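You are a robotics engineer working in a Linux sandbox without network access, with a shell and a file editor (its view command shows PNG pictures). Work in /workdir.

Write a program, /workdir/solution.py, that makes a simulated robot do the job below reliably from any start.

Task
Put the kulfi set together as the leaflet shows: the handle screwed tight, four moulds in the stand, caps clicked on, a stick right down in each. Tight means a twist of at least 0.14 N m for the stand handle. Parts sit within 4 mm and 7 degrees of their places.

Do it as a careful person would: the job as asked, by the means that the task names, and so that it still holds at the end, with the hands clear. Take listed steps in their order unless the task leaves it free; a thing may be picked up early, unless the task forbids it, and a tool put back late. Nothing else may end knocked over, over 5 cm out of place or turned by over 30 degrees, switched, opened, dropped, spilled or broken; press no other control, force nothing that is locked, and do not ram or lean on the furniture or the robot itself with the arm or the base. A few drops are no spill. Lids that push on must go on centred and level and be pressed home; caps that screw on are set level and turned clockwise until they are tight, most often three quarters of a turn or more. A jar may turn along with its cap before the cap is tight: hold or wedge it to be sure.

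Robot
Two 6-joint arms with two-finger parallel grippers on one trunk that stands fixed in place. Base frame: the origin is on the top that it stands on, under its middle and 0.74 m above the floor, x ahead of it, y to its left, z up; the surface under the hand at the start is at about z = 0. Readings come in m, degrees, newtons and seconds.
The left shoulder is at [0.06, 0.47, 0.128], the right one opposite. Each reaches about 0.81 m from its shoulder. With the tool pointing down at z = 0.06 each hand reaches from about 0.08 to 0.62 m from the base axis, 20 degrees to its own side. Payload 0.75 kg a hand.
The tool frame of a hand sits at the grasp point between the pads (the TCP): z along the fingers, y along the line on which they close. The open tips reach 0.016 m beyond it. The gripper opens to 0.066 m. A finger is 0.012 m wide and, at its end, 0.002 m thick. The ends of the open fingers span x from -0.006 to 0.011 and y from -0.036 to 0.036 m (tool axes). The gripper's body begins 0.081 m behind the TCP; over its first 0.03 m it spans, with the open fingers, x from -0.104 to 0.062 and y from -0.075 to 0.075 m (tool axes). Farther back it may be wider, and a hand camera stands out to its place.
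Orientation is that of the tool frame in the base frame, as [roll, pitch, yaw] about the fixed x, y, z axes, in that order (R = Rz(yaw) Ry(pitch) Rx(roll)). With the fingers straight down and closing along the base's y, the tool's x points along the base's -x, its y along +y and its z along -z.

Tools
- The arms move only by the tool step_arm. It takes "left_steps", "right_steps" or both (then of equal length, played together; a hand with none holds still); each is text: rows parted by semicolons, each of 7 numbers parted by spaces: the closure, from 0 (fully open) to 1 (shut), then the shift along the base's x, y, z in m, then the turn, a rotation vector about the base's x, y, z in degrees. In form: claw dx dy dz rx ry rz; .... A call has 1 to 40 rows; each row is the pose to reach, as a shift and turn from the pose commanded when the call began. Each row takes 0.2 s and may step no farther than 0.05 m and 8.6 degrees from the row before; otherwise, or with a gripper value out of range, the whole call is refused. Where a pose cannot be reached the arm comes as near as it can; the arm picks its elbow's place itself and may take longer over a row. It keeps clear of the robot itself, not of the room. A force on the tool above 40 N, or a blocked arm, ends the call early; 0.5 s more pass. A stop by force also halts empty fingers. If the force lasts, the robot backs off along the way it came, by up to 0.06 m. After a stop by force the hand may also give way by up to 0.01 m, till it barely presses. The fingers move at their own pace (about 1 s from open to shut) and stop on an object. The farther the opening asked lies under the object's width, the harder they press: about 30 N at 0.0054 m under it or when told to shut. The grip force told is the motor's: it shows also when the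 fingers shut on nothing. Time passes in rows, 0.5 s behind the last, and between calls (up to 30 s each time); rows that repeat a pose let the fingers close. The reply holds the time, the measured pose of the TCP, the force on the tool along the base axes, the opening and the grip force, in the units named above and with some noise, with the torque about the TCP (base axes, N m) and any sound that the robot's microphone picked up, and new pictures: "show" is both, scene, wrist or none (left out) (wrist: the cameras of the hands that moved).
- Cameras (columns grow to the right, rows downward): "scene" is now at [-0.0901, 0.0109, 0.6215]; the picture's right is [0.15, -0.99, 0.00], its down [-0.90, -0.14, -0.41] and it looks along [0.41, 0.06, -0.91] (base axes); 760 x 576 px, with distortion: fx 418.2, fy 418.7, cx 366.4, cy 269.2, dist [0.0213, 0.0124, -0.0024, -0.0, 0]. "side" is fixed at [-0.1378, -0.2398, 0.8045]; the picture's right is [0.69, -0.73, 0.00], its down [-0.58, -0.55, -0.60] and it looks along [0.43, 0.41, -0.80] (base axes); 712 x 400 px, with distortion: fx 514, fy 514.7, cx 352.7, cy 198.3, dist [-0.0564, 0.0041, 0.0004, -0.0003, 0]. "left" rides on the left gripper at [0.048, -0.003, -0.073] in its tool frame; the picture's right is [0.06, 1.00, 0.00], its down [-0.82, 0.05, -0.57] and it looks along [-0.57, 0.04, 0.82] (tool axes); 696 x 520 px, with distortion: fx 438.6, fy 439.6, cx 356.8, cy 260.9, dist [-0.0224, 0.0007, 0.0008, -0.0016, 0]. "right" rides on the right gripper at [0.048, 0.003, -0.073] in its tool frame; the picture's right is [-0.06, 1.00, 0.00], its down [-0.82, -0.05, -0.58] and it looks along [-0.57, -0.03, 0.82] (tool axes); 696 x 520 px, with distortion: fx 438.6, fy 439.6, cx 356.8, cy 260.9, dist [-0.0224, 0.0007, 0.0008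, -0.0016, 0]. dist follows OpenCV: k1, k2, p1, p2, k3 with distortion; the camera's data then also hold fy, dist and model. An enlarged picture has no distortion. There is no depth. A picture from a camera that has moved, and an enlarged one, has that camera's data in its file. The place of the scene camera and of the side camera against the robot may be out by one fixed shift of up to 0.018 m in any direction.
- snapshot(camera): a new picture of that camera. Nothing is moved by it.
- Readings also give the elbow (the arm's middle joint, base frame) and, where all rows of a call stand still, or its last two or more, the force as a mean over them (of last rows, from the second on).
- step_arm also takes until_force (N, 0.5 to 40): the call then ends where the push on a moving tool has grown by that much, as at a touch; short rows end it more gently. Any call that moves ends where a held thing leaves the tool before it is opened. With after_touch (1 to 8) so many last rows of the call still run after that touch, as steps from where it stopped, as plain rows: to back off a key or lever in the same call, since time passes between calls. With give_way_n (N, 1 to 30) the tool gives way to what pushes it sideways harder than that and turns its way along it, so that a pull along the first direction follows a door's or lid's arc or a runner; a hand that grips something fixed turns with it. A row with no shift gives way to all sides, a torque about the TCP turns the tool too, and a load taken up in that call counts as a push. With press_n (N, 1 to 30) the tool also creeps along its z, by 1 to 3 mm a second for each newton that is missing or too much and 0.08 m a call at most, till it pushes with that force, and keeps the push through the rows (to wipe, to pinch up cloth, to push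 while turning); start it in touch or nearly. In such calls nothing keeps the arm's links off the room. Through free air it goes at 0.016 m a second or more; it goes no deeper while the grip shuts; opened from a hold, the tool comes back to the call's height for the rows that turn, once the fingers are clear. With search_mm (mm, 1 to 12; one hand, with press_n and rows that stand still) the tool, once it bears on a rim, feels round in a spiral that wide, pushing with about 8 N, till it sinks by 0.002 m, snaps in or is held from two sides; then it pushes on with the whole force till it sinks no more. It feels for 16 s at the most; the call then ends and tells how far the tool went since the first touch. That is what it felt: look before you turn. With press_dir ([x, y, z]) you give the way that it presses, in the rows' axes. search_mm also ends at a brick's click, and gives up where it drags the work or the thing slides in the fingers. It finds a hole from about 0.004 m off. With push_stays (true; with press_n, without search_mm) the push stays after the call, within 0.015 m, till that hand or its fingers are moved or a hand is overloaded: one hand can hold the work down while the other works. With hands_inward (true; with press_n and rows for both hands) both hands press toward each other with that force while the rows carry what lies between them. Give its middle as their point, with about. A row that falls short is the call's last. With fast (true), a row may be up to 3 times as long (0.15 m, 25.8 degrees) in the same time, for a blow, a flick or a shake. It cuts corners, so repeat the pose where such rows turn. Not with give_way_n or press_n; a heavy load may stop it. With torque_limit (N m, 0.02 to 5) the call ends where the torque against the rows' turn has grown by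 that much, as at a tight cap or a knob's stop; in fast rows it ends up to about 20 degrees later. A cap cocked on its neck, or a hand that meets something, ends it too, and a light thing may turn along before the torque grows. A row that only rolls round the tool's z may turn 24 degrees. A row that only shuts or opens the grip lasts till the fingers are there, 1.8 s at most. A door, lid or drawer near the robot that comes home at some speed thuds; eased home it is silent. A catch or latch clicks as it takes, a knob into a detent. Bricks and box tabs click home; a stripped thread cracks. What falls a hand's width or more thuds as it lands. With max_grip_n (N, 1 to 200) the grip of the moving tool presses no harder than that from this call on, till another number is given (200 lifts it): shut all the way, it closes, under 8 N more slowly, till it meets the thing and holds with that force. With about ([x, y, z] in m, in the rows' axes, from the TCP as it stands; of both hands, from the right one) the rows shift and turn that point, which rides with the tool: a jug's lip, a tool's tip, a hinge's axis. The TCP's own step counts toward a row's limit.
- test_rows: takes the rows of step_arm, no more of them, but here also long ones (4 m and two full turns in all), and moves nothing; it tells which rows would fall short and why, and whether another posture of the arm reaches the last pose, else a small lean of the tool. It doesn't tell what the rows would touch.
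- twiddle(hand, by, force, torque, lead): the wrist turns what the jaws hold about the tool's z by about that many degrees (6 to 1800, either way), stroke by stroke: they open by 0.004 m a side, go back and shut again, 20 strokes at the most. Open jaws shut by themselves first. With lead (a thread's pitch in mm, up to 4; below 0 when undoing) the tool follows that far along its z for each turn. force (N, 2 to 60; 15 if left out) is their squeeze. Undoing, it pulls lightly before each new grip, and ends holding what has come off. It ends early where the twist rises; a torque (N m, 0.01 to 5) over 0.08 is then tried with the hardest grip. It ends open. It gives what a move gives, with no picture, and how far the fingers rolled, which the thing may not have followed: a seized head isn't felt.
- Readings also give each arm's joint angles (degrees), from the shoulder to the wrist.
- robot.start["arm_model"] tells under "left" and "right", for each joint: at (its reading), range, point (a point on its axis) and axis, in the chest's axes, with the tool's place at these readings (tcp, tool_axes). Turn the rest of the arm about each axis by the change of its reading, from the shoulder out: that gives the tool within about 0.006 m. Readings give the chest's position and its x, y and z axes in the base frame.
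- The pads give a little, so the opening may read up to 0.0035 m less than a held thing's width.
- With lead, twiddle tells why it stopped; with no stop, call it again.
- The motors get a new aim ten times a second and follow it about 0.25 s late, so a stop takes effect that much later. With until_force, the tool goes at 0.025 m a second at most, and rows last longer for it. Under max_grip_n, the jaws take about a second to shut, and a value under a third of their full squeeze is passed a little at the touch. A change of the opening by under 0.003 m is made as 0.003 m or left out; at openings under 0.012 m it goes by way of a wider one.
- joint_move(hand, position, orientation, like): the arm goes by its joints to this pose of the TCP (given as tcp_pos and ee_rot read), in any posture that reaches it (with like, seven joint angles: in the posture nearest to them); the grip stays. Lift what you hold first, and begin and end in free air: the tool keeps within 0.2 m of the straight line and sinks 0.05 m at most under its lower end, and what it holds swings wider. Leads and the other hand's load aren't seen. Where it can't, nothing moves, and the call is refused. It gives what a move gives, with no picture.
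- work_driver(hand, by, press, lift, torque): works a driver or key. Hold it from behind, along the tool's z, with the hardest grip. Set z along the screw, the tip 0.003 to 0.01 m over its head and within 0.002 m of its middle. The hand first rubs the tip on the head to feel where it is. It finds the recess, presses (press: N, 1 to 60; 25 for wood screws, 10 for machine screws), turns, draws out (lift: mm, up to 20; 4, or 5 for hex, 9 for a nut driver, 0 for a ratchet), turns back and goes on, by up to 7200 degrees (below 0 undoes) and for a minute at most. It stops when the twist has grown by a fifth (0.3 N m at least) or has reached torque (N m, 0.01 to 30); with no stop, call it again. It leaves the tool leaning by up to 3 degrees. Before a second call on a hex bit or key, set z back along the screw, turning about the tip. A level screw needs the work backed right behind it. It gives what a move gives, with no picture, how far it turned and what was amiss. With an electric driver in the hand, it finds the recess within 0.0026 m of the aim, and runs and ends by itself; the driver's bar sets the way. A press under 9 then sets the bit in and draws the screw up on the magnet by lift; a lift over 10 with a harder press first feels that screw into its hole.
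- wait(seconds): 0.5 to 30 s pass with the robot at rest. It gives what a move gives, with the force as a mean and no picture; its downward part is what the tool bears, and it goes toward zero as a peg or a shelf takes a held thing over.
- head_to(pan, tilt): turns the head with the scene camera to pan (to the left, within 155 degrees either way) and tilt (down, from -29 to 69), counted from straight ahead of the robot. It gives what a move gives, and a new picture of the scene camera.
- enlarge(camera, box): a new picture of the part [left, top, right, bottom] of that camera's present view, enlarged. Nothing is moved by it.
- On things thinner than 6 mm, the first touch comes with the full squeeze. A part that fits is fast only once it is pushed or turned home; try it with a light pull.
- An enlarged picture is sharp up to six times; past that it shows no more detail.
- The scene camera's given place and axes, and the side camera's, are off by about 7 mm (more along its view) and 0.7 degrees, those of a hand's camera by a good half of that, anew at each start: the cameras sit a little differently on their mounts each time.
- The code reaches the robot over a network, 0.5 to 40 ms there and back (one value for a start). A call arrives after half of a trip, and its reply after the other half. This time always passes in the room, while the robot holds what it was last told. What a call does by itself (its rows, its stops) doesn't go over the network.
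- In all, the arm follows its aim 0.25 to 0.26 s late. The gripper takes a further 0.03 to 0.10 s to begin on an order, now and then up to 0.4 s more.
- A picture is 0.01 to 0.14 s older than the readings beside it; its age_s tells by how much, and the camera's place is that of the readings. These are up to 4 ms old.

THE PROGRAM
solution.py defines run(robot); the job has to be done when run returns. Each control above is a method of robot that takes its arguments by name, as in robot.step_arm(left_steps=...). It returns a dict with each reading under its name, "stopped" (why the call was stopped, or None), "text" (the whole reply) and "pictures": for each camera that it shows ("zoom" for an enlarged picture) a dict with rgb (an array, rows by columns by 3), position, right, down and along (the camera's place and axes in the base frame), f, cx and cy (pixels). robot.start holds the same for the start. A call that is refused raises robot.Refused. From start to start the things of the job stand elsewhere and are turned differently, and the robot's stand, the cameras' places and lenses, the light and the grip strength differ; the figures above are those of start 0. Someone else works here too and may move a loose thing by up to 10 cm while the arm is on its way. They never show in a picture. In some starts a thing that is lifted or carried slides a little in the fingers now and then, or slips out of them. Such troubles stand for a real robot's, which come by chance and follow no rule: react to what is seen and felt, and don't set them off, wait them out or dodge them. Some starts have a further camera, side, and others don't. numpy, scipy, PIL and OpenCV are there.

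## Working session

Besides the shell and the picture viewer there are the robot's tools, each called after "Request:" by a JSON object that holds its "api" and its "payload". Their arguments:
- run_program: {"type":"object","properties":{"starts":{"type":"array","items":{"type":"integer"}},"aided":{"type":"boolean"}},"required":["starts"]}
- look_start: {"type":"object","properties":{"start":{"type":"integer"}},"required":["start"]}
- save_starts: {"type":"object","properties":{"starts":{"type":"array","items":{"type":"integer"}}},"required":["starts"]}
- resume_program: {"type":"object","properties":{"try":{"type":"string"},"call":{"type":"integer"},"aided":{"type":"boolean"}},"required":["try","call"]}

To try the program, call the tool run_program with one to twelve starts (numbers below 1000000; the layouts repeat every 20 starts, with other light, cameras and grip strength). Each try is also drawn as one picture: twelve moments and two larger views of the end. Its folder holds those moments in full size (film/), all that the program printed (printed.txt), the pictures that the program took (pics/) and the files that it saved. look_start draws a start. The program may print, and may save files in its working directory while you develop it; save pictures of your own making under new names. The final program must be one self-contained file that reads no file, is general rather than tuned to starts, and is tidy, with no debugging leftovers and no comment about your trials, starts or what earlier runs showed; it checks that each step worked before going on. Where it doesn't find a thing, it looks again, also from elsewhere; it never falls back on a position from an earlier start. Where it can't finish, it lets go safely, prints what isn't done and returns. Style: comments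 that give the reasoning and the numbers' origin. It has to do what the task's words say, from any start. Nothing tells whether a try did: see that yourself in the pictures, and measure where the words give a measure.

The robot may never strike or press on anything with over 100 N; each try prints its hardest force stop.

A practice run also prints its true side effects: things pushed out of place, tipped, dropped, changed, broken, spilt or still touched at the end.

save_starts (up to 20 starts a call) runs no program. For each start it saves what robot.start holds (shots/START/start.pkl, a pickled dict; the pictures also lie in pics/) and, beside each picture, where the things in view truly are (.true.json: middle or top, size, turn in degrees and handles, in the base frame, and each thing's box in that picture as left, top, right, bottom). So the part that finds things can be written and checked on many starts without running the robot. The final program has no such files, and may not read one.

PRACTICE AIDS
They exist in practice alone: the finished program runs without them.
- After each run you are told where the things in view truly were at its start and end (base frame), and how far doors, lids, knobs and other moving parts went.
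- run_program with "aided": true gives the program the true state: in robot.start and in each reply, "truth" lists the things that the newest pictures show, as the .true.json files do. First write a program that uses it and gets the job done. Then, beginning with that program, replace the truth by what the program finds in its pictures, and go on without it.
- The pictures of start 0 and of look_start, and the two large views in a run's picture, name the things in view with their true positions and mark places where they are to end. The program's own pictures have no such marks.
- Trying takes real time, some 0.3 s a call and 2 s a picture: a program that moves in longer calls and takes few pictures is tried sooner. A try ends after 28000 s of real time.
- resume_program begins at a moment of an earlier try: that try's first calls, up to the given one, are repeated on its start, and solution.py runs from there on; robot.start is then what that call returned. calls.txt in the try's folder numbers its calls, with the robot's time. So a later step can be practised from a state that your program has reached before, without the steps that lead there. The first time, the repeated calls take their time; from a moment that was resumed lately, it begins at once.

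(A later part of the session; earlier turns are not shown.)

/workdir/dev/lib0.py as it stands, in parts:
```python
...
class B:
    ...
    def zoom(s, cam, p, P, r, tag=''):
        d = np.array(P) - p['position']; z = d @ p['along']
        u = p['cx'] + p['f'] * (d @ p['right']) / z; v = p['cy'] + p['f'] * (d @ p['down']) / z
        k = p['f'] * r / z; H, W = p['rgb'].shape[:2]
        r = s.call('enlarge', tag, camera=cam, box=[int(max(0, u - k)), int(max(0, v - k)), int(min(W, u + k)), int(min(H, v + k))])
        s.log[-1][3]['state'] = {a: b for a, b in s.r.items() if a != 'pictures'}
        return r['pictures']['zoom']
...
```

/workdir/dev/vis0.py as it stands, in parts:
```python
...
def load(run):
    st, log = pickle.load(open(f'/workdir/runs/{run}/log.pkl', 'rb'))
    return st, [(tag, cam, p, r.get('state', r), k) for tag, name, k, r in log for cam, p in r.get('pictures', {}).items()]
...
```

View /workdir/start0/pics/000_scene.png

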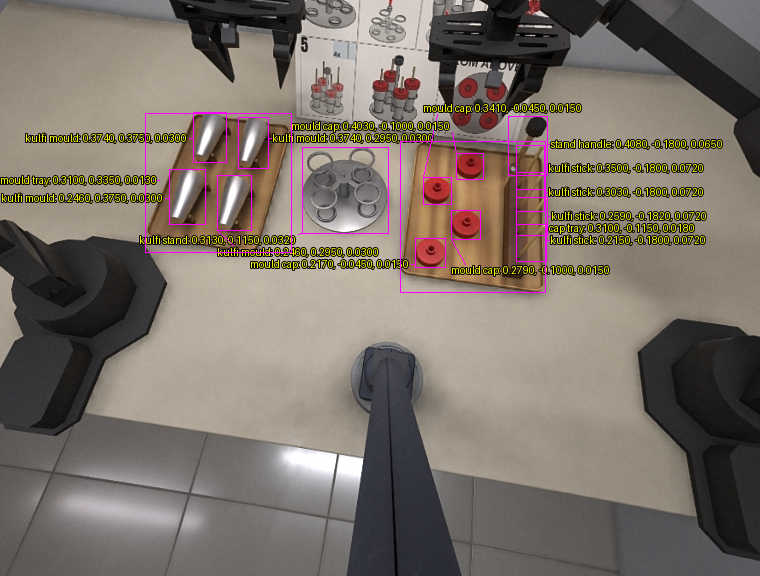

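```bash
cd /workdir; ls runs/005_start8 runs/005_start8/pics | head -30; cat shots/0/pics/*scene.true.json | head -c 2500; echo; python3 - <<'E'
import pickle
s=pickle.load(open('shots/0/start.pkl','rb'))
print(s.keys()); print(s['arm_model']); print(s['text'][:1500])
E
cat dev/a5.py dev/a6.py dev/a7.py dev/a8.py; cat mont.py
```

```text
runs/005_start8:
calls.txt
film
film.png
log.pkl
pics
printed.txt
solution.py

runs/005_start8/pics:
000_left.json
000_left.png
000_right.json
000_right.png
000_scene.json
000_scene.png
000_side.json
000_side.png
005_left.json
005_left.png
007_left.json
007_left.png
008_left.json
008_left.png
009_left.json
009_left.png
010_left.json
010_left.png
011_left.json
011_left.png
{"time_s": 0.0, "things": [{"name": "kulfi stand", "centre": [0.313, 0.115, 0.032], "size": [0.152, 0.152, 0.063], "yaw": -74.0, "tilt": 0, "foot_top_z": [0.0, 0.063], "box": [302, 147, 388, 233]}, {"name": "kulfi mould", "centre": [0.246, 0.375, 0.03], "size": [0.04, 0.04, 0.088], "yaw": -90.0, "tilt": 90, "foot_top_z": [0.01, 0.05], "box": [169, 169, 205, 224]}, {"name": "kulfi stick", "centre": [0.215, -0.18, 0.072], "size": [0.005, 0.005, 0.135], "yaw": -90.0, "tilt": 0, "foot_top_z": [0.004, 0.139], "box": [516, 224, 546, 261]}, {"name": "kulfi mould", "centre": [0.246, 0.295, 0.03], "size": [0.04, 0.04, 0.088], "yaw": -90.0, "tilt": 90, "foot_top_z": [0.01, 0.05], "box": [217, 175, 251, 230]}, {"name": "kulfi stick", "centre": [0.259, -0.182, 0.072], "size": [0.005, 0.005, 0.135], "yaw": -90.0, "tilt": 1, "foot_top_z": [0.004, 0.139], "box": [516, 197, 547, 235]}, {"name": "kulfi mould", "centre": [0.374, 0.375, 0.03], "size": [0.04, 0.04, 0.088], "yaw": -90.0, "tilt": 90, "foot_top_z": [0.01, 0.05], "box": [193, 112, 226, 162]}, {"name": "kulfi stick", "centre":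 [0.303, -0.18, 0.072], "size": [0.005, 0.005, 0.135], "yaw": -90.0, "tilt": 2, "foot_top_z": [0.004, 0.139], "box": [516, 172, 544, 211]}, {"name": "kulfi mould", "centre": [0.374, 0.295, 0.03], "size": [0.04, 0.04, 0.088], "yaw": -90.0, "tilt": 90, "foot_top_z": [0.01, 0.05], "box": [238, 117, 268, 168]}, {"name": "kulfi stick", "centre": [0.35, -0.18, 0.072], "size": [0.005, 0.005, 0.135], "yaw": -90.0, "tilt": 0, "foot_top_z": [0.004, 0.139], "box": [516, 145, 544, 189]}, {"name": "mould cap", "centre": [0.217, -0.045, 0.015], "size": [0.048, 0.048, 0.022], "yaw": -90.0, "tilt": 0, "foot_top_z": [0.004, 0.026], "box": [415, 238, 445, 267]}, {"name": "mould cap", "centre": [0.279, -0.1, 0.015], "size": [0.048, 0.048, 0.022], "yaw": -90.0, "tilt": 0, "foot_top_z": [0.004, 0.026], "box": [451, 210, 480, 239]}, {"name": "mould cap", "centre": [0.341, -0.045, 0.015], "size": [0.048, 0.048, 0.022], "yaw": -90.0, "tilt": 0, "foot_top_z": [0.004, 0.026], "box": [423, 177, 451, 204]}, {"name": "mould cap", "centre": [0.403, -0.1, 0.015], "size": [0.048, 0.048, 0.022], "yaw": -90.0, "tilt": 0, "foot_top_z": [0.004, 0.026], "box": [456, 153, 483, 179]}, {"name": "stand handle", "centre": [0.408, -0.18, 0.065], "size": [0.028, 0.028, 0.121], "yaw": -90.0, "tilt": 0, "foot_top_z": [0.004, 0.125], "box": [508, 116, 547, 175]}, {"name": "cap tray", "centre": [0.31, -0.115, 0.018], "size": [0.23, 0.27, 0
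dict_keys(['stopped', 'text', 'time_s', 'left_tcp_pos', 'left_ee_rot', 'left_contact_force', 'left_ft_torque', 'left_gripper_width', 'left_gripper_force', 'left_joint angles', 'left_elbow', 'right_tcp_pos', 'right_ee_rot', 'right_contact_force', 'right_ft_torque', 'right_gripper_width', 'right_gripper_force', 'right_joint angles', 'right_elbow', 'chest position', 'chest axes', 'head pan, tilt', 'pictures', 'arm_model'])
{'left': {'at': [39.64, 3.48, 0.0, 88.32, 0.04, 89.44, 39.3], 'range': [[-175.0, 175.0], [-104.0, 70.0], [0.0, 0.0], [2.0, 178.0], [-175.0, 175.0], [-105.0, 126.0], [-175.0, 175.0]], 'point': [[0.06, 0.47, -0.048], [0.06, 0.47, 0.0], [0.06, 0.47, 0.0], [0.1198, 0.4205, 0.2959], [0.2737, 0.2929, 0.2896], [0.3507, 0.2292, 0.2865], [0.3489, 0.2305, 0.1818]], 'axis': [[0.0, 0.0, -1.0], [0.638, 0.7701, 0.0], [0.0, 0.0, 0.0], [0.638, 0.7701, 0.0], [-0.7697, 0.6376, 0.0313], [0.6379, 0.7701, -0.0008], [0.017, -0.0131, 0.9998]], 'slides': [False, False, False, False, False, False, False], 'tcp': [0.3474, 0.2318, 0.0868], 'tool_axes': [[-0.9999, 0.005, 0.0163], [0.0052, 0.9999, 0.013], [-0.0162, 0.0131, -0.9998]]}, 'right': {'at': [54.43, 28.6, 0.0, 51.91, 0.1, 100.94, 53.89], 'range': [[-175.0, 175.0], [-104.0, 70.0], [0.0, 0.0], [2.0, 178.0], [-175.0, 175.0], [-105.0, 126.0], [-175.0, 175.0]], 'point': [[0.06, -0.47, -0.048], [0.06, -0.47, 0.0], [0.06, -0.47, 0.0], [0.1739, -0.3107, 0.2349], [0.2887, -0.1502, 0.2679], [0.346, -0.07, 0.2844], [0.3444, -0.072, 0.1797]], 'axis': [[0.0, 0.0, 1.0], [-0.8134, 0.5817, 0.0], [0.0, 0.0, 0.0], [-0.8134, 0.5817, 0.0], [0.5737, 0.8023, 0.1648], [-0.8136, 0.5814, 0.0018], [-0.0162, -0.0196, -0.9997]], 'slides': [False, False, False, False, False, False, False], 'tcp': [0.3429, -0.0739, 0.0847], 'tool_axes': [[-0.9998, -0.0088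, 0.0156], [-0.0091, 0.9998, -0.0194], [-0.0154, -0.0195, -0.9997]]}}
time_s: 0.0
left_tcp_pos: [0.3474, 0.2318, 0.2147]
left_ee_rot: [179.3, -0.9, 179.7]
left_contact_force: [-0.4, 0.7, 0.0]
left_ft_torque: [-0.02, -0.04, 0.03]
left_gripper_width: 0.066
left_gripper_force: 0.0
left_joint angles: [39.6, 3.5, 0.0, 88.3, 0.0, 89.4, 39.3]
left_elbow: [0.12, 0.4201, 0.424]
right_tcp_pos: [0.3428, -0.0739, 0.2128]
right_ee_rot: [-178.9, -0.9, -179.5]
right_contact_force: [-0.6, -0.6, -0.6]
right_ft_torque: [0.01, -0.04, -0.02]
right_gripper_width: 0.066
right_gripper_force: 0.1
right_joint angles: [54.4, 28.6, 0.0, 51.9, 0.1, 100.9, 53.9]
right_elbow: [0.174, -0.3109, 0.3632]
chest position: [0.0002, -0.0002, 0.1279]
chest axes: [[1.0, 0.0, 0.0], [0.0, 1.0, 0.0], [0.0, 0.0, 1.0]]
head pan, tilt: [8.8, 65.6]
from vis0 import *; from kin0 import *
from scipy.optimize import least_squares
np.set_printoptions(suppress=True, linewidth=220)
out = pickle.load(open('cal1.pkl', 'rb'))
# joint calibration with shared compliance
sets = []
for run, O in out.items():
  for h in ('left', 'right'):
    K = Kin(h); D = [o for o in O if o['h'] == h and o['tag'] == 'stand']
    ms = [(poseof(o['r'], h)[1].T @ (o['p'] - poseof(o['r'], h)[0]), poseof(o['r'], h)[1].T @ o['C']) for o in D]
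    mp = np.mean([m[0] for m in ms], 0); mR = Rot.from_matrix([m[1] for m in ms]).mean().as_matrix()
    for o in D:
        R = o['C'] @ mR.T; o['q'] = K.ik(o['p'] - R @ mp, R); o['G'] = K.grav(o['q'])
    def f(x):
        E = []
        for o in D:
            p, R = K.fk(o['q'] + x[6:12] + x[12:18] * o['G']); pc = p + R @ (mp + x[:3]); C = R @ rv(x[3:6]) @ mR
            E.append(np.r_[(pc + C @ o['t'] - o['tw'] - x[18:21]) * 1e3, Rot.from_matrix(C @ o['R'] @ (rz(x[21]) @ o['Rw']).T).as_rotvec(degrees=True) * 3])
        return np.r_[np.ravel(E), x[:3] * 100, x[3:6] * 50, x[6:12] * 10, x[12:18] * 50, x[18:21] * [1000, 1000, 3000], x[21]]
    x = least_squares(f, np.zeros(22), x_scale=.01).x
    st, log = pickle.load(open(f'/workdir/runs/{run}/log.pkl', 'rb'))
    ps = [r['pictures'][h] for tag, _, _, r in log if tag == 'stand' and h in r.get('pictures', {})]
    v = View({**ps[0], 'rgb': np.mean([p['rgb'] for p in ps], 0).astype(np.uint8)})
    sets.append((v, mp + x[:3], rv(x[3:6]) @ mR, ps[0]))
    print(h, np.round(mp * 1e3, 2), np.round(x[:3] * 1e3, 1), np.round(np.degrees(x[12:18]), 2))
    # stiffness: cmd - meas against the reported joint torque
pickle.dump(sets, open('fing.pkl', 'wb'))
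ims = []
for v, p, C, p0 in sets[:2]:
    im = np.clip((v.img / 255) ** .5 * 255, 0, 255).astype(np.uint8)[..., ::-1].copy(); ims.append(im)
cv2.imwrite('/workdir/m.png', np.hstack(ims))
from kin0 import *; import pickle
np.set_printoptions(suppress=True, linewidth=200)
for run in ('005_start8', '005_start33', '005_start48'):
  st, log = pickle.load(open(f'/workdir/runs/{run}/log.pkl', 'rb'))
  for h in ('left', 'right'):
    K = Kin(h); L = [r for tag, name, k, r in log if h + '_steps' in k and tag == 'small']; T = []; E = []
    for r in L:
        q = K.ik(*poseof(r, h)); p, R, ax, pt = K.chain(q)
        T.append([ax[j] @ (np.cross(p - pt[j], r[h + '_contact_force']) + r[h + '_ft_torque']) for j in range(6)]); E.append(np.degrees(K.ik(*r['cmd'][h]) - q))
    T, E = np.array(T), np.array(E)
    c = [np.polyfit(E[:, j], T[:, j], 1) for j in range(6)]
    print(h, 'Nm/deg', np.round([a[0] for a in c], 2), 'res deg', np.round([np.std(T[:, j] - np.polyval(c[j], E[:, j])) / abs(c[j][0]) for j in range(6)], 2), 'Tmin', np.round(np.percentile(T, 10, 0), 2), 'Tmax', np.round(np.percentile(T, 90, 0), 2))
from vis0 import *
from scipy.optimize import least_squares
np.set_printoptions(suppress=True, linewidth=220)
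sets = pickle.load(open('fing.pkl', 'rb'))
# x: xa, xb, zt, yin, th, x1, y1, x2, dy2
def lines(x):
    xa, xb, zt, yi, th, x1, y1, x2, d2 = x; out = []
    for s in (1, -1):
        f = lambda a, b, c: np.array([a, s * (yi + b), c]) / 1000
        out += [(f(xa, th, zt), f(x1, y1, -25)), (f(xb, 0, zt), f(x2, d2, -25)), (f(xa, 0, zt), f(xb, 0, zt))]
    return out
def pts(x):
    P, T = [], []
    for a, b in lines(x):
        n = 30 if np.linalg.norm(a - b) > .02 else 12
        t = np.linspace(.05, .95, n) if n == 30 else np.linspace(.2, .8, n)
        P.append(a + t[:, None] * (b - a)); T.append(np.tile((b - a) / np.linalg.norm(b - a), (n, 1)))
    return np.concatenate(P), np.concatenate(T)
x = np.array([9, -3, 16, 33, 2, 19, 13, -13, 0.]); dm = np.zeros((6, 6))
for sig in (15, 10, 8, 6, 4, 3, 2, 1.5, 1, 1):
    obs = []
    for (v, p, C, _), m in zip(sets, dm):
        P, T = pts(x); pr = lambda P: v.px((P - p - m[:3]) @ rv(m[3:]) @ C)
        uv = pr(P); d = pr(P + 1e-4 * T) - uv; n = d[:, ::-1] * [1, -1]; n /= np.linalg.norm(n, axis=1)[:, None]
        off, g = edges(v, uv, n, max(3, 2.5 * sig)); q = (g > 25) * g * np.exp(-.5 * (off / sig) ** 2); e = off[np.arange(len(q)), q.argmax(1)]
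        w = (q.max(1) > 1) & (uv[:, 0] > 5) & (uv[:, 0] < 690) & (uv[:, 1] < 515)
        obs.append((uv + e[:, None] * n, n, w))
    def f(y):
        P, T = pts(y[:9]); E = []
        for (v, p, C, _), (u, n, w), m in zip(sets, obs, y[9:].reshape(6, 6)):
            E.append((((v.px((P - p - m[:3]) @ rv(m[3:]) @ C) - u) * n).sum(1) * w)); E.append(m * ([3000] * 3 + [500] * 3))
        return np.r_[np.concatenate(E), (y[3] - 33) * 1]
    y = least_squares(f, np.r_[x, dm.ravel()], loss='soft_l1', x_scale=np.r_[np.ones(9), np.full(36, .001)]).x; x, dm = y[:9], y[9:].reshape(6, 6)
print(np.round(x, 2), np.std(f(y))); print(np.round(dm * ([1e3] * 3 + [57.3] * 3), 2))
exec(open('a7.py').read().split("x = np.array([9")[0])
from kin0 import poseof
st, pics = load('004_start0'); ws = [66.] * 6; grp = list(range(6))
for tag, cam, p, r, k in pics:
    if tag == 'fingers' and r['right_gripper_width'] > .01:
        v = View(p); P, R = poseof(r, 'right'); sets.append((v, np.array([.0478, .003, -.0733]), R.T @ v.C, None)); ws.append(66 * (1 - float(k['right_steps'].split()[0]))); grp.append(6)
print(ws)
x = np.array([9.2, -.5, 15, 32.6, 1.9, 17, 20, -14.4, 3.7]); dm = np.zeros((7, 6))
xw = lambda x, w: x + np.eye(9)[3] * (w - 66) / 2
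for sig in (25, 20, 15, 10, 8, 6, 4, 3, 2, 1.5, 1, 1):
    obs = []
    for (v, p, C, _), gi, w in zip(sets, grp, ws):
        m = dm[gi]; P, T = pts(xw(x, w)); pr = lambda P: v.px((P - p - m[:3]) @ rv(m[3:]) @ C); s = sig if gi == 6 else min(sig, 3)
        uv = pr(P); d = pr(P + 1e-4 * T) - uv; n = d[:, ::-1] * [1, -1]; n /= np.linalg.norm(n, axis=1)[:, None]
        off, g = edges(v, uv, n, max(3, 2.5 * s)); q = (g > 25) * g * np.exp(-.5 * (off / s) ** 2); e = off[np.arange(len(q)), q.argmax(1)]
        obs.append((uv + e[:, None] * n, n, (q.max(1) > 1) & (uv[:, 0] > 5) & (uv[:, 0] < 690) & (uv[:, 1] < 515)))
    def f(y):
        E = []; M = y[9:].reshape(7, 6)
        for (v, p, C, _), (u, n, w), gi, wd in zip(sets, obs, grp, ws):
            m = M[gi]; E.append((((v.px((pts(xw(y[:9], wd))[0] - p - m[:3]) @ rv(m[3:]) @ C) - u) * n).sum(1) * w))
        return np.r_[np.concatenate(E), (M[:6] * ([2000] * 3 + [500] * 3)).ravel(), M[6] * ([100] * 3 + [100] * 3)]
    y = least_squares(f, np.r_[x, dm.ravel()], loss='soft_l1', x_scale=np.r_[np.ones(9), np.full(42, .001)]).x; x, dm = y[:9], y[9:].reshape(7, 6)
print(np.round(x, 2), np.std(f(y))); print(np.round(dm * ([1e3] * 3 + [57.3] * 3), 2))
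import sys, cv2, numpy as np
# usage: mont.py out cols cellw files...
out, cols, w = sys.argv[1], int(sys.argv[2]), int(sys.argv[3])
ims = [cv2.imread(f) for f in sys.argv[4:]]
ims = [cv2.resize(i, (w, int(i.shape[0]*w/i.shape[1])), interpolation=cv2.INTER_AREA) for i in ims]
h = max(i.shape[0] for i in ims)
ims = [np.vstack([i, np.zeros((h-i.shape[0], w, 3), np.uint8)]) for i in ims]
for i, f in zip(ims, sys.argv[4:]):
    cv2.putText(i, f.split('/')[-1][:-4], (4, 14), cv2.FONT_HERSHEY_SIMPLEX, 0.45, (0, 255, 255), 1)
while len(ims) % cols: ims.append(np.zeros((h, w, 3), np.uint8))
cv2.imwrite(out, np.vstack([np.hstack(ims[r:r+cols]) for r in range(0, len(ims), cols)]))
```

```bash
cd /workdir; ls runs/002_start0/pics runs/003_start0/pics runs/004_start0/pics | grep png | tr '\n' ' '; cat runs/002_start0/calls.txt | cut -c1-150 | head -30
```

```text
000_left.png 000_right.png 000_scene.png 000_side.png 002_scene.png 003_zoom.png 004_zoom.png 005_zoom.png 006_zoom.png 007_zoom.png 008_zoom.png 009_zoom.png 010_zoom.png 000_left.png 000_right.png 000_scene.png 000_side.png 002_scene.png 004_zoom.png 006_zoom.png 009_zoom.png 013_zoom.png 015_zoom.png 017_zoom.png 021_right.png 023_right.png 025_right.png 028_right.png 030_right.png 032_right.png 035_right.png 037_right.png 042_left.png 045_left.png 047_left.png 050_left.png 052_left.png 055_left.png 057_left.png 060_left.png 062_zoom.png 000_left.png 000_right.png 000_scene.png 000_side.png 003_left.png 005_zoom.png 007_left.png 008_zoom.png 009_zoom.png 013_left.png 016_left.png 018_left.png 021_left.png 022_zoom.png 027_right.png 029_right.png 031_zoom.png 033_right.png 034_zoom.png 039_right.png 041_right.png 042_zoom.png 043_zoom.png 046_right.png 047_zoom.png 048_zoom.png 049_zoom.png 051_right.png 052_zoom.png 053_zoom.png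 056_right.png 057_right.png 058_right.png 060_right.png 061_right.png 1 2.6 s step_arm
2 3.9 s head_to
3 3.9 s enlarge
4 4.0 s enlarge
5 4.0 s enlarge
6 4.1 s enlarge
7 4.1 s enlarge
8 4.2 s enlarge
9 4.2 s enlarge
10 4.3 s enlarge
```

```bash
cd /workdir; P=runs/003_start0/pics; python3 mont.py m.png 3 600 $P/002_scene.png $P/004_zoom.png $P/021_right.png $P/028_right.png $P/035_right.png $P/042_left.png $P/050_left.png $P/057_left.png runs/002_start0/pics/003_zoom.png; python3 -c "
import cv2,glob
for f in sorted(glob.glob('runs/00[234]*/pics/*zoom.png')): print(f[5:8],cv2.imread(f).shape, end='; ')"; cat runs/002_start0/pics/003_zoom.json; grep -n enlarge runs/002_start0/solution.py
```

```text
002 (575, 760, 3); 002 (575, 760, 3); 002 (575, 760, 3); 002 (575, 760, 3); 002 (575, 760, 3); 002 (575, 760, 3); 002 (575, 760, 3); 002 (575, 760, 3); 003 (575, 760, 3); 003 (575, 760, 3); 003 (575, 760, 3); 003 (575, 760, 3); 003 (575, 760, 3); 003 (575, 760, 3); 003 (575, 760, 3); 004 (517, 696, 3); 004 (517, 696, 3); 004 (517, 696, 3); 004 (517, 696, 3); 004 (517, 696, 3); 004 (517, 696, 3); 004 (517, 696, 3); 004 (517, 696, 3); 004 (517, 696, 3); 004 (517, 696, 3); 004 (517, 696, 3); 004 (517, 696, 3); 004 (517, 696, 3); {"position": [-0.0601, -0.0001, 0.6527], "right": [-0.0008, -1.0, 0.0], "down": [-0.706, 0.0006, -0.7082], "along": [0.7082, -0.0006, -0.706], "f": 982.0, "cx": 382.0, "cy": 378.0, "age_s": 0.025}20:        z = robot.enlarge(camera='scene', box=box(p, P, rad))
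```

View /workdir/m.png

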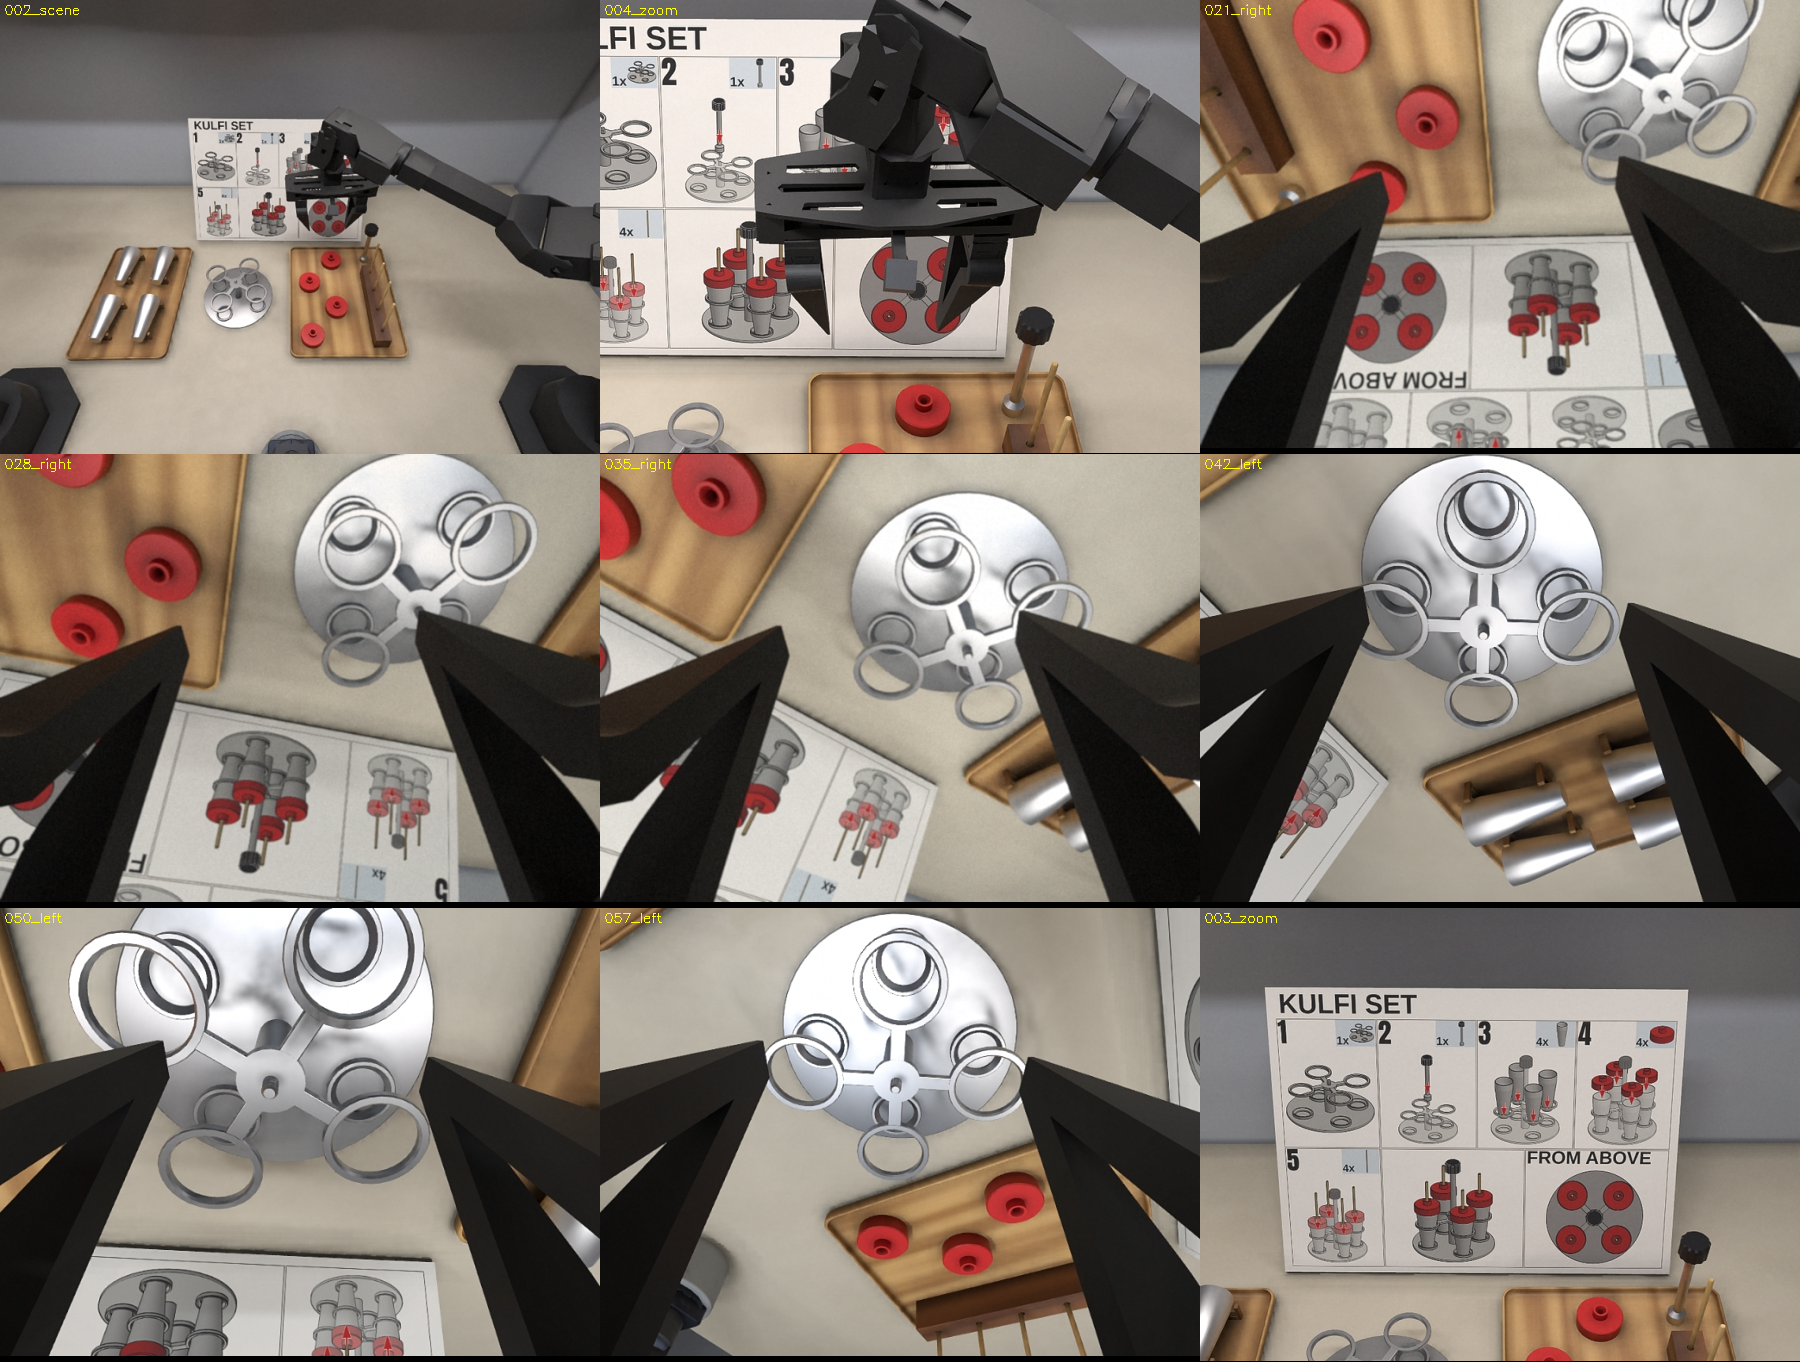

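```bash
cd /workdir; python3 - <<'E'
import json,numpy as np
for n in range(20):
    t=json.load(open(f'shots/{n}/pics/000_scene.true.json'))['things']
    L=[x for x in t if 'leaflet' in x['name']]; C=[x for x in t if x['name']=='cap tray']; S=[x for x in t if x['name']=='kulfi stand']; M=[x for x in t if x['name']=='mould tray']
    f=lambda A:(A[0]['centre'][:2],A[0]['yaw']) if A else None
    print(n,L and (L[0]['centre'],L[0]['size'],L[0]['yaw'],L[0]['tilt']),'S',f(S),'C',f(C),'M',f(M))
E
ls shots/0 shots/0/pics | head -20
```

```text
0 [] S ([0.313, 0.115], -74.0) C ([0.31, -0.115], -90.0) M ([0.31, 0.335], -90.0)
1 ([0.568, 0.081, 0.133], [0.42, 0.193, 0.265], -93.0, 0) S ([0.315, 0.189], -89.0) C ([0.306, -0.064], -89.0) M None
2 [] S ([0.355, -0.046], -87.0) C ([0.36, -0.265], -90.0) M ([0.36, 0.185], -90.0)
3 [] S ([0.301, 0.069], -103.0) C ([0.31, -0.165], -90.0) M ([0.31, 0.285], -90.0)
4 [] S ([0.311, 0.062], -169.0) C ([0.31, -0.165], -90.0) M ([0.31, 0.285], -90.0)
5 [] S ([0.358, 0.186], -89.0) C ([0.36, -0.065], -90.0) M ([0.36, 0.385], -90.0)
6 [] S ([0.32, 0.051], -96.0) C ([0.31, -0.165], -90.0) M ([0.31, 0.285], -90.0)
7 [] S ([0.366, 0.058], -99.0) C ([0.36, -0.165], -90.0) M ([0.36, 0.285], -90.0)
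8 ([0.513, -0.124, 0.133], [0.42, 0.193, 0.265], -91.0, 0) S ([0.26, 0.037], -90.0) C ([0.248, -0.218], -86.0) M None
9 [] S ([0.364, 0.1], -88.0) C ([0.36, -0.115], -90.0) M ([0.352, 0.322], -102.0)
10 ([0.573, -0.112, 0.133], [0.42, 0.193, 0.265], -90.0, 0) S ([0.308, 0.046], -87.0) C ([0.31, -0.165], -90.0) M None
11 [] S ([0.36, -0.056], -90.0) C ([0.36, -0.265], -90.0) M ([0.352, 0.171], -95.0)
12 [] S ([0.353, 0.133], -87.0) C ([0.36, -0.115], -90.0) M ([0.36, 0.335], -90.0)
13 ([0.518, -0.113, 0.133], [0.42, 0.193, 0.265], -91.0, 0) S ([0.251, 0.028], -80.0) C ([0.258, -0.22], -86.0) M None
14 [] S ([0.316, 0.169], -89.0) C ([0.31, -0.065], -90.0) M ([0.31, 0.385], -90.0)
15 [] S ([0.3, 0.064], -77.0) C ([0.31, -0.165], -90.0) M ([0.31, 0.285], -90.0)
16 [] S ([0.366, 0.19], -93.0) C ([0.36, -0.065], -90.0) M ([0.36, 0.385], -90.0)
17 [] S ([0.366, 0.089], -94.0) C ([0.361, -0.163], -86.0) M ([0.36, 0.285], -90.0)
18 [] S ([0.351, 0.016], -95.0) C ([0.36, -0.215], -90.0) M ([0.36, 0.235], -90.0)
19 [] S ([0.303, 0.073], -94.0) C ([0.31, -0.165], -90.0) M ([0.31, 0.285], -90.0)
shots/0:
pics
start.pkl

shots/0/pics:
000_left.json
000_left.png
000_left.true.json
000_right.json
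000_right.png
000_right.true.json
000_scene.json
000_scene.png
000_scene.true.json
000_side.json
000_side.png
000_side.true.json
```

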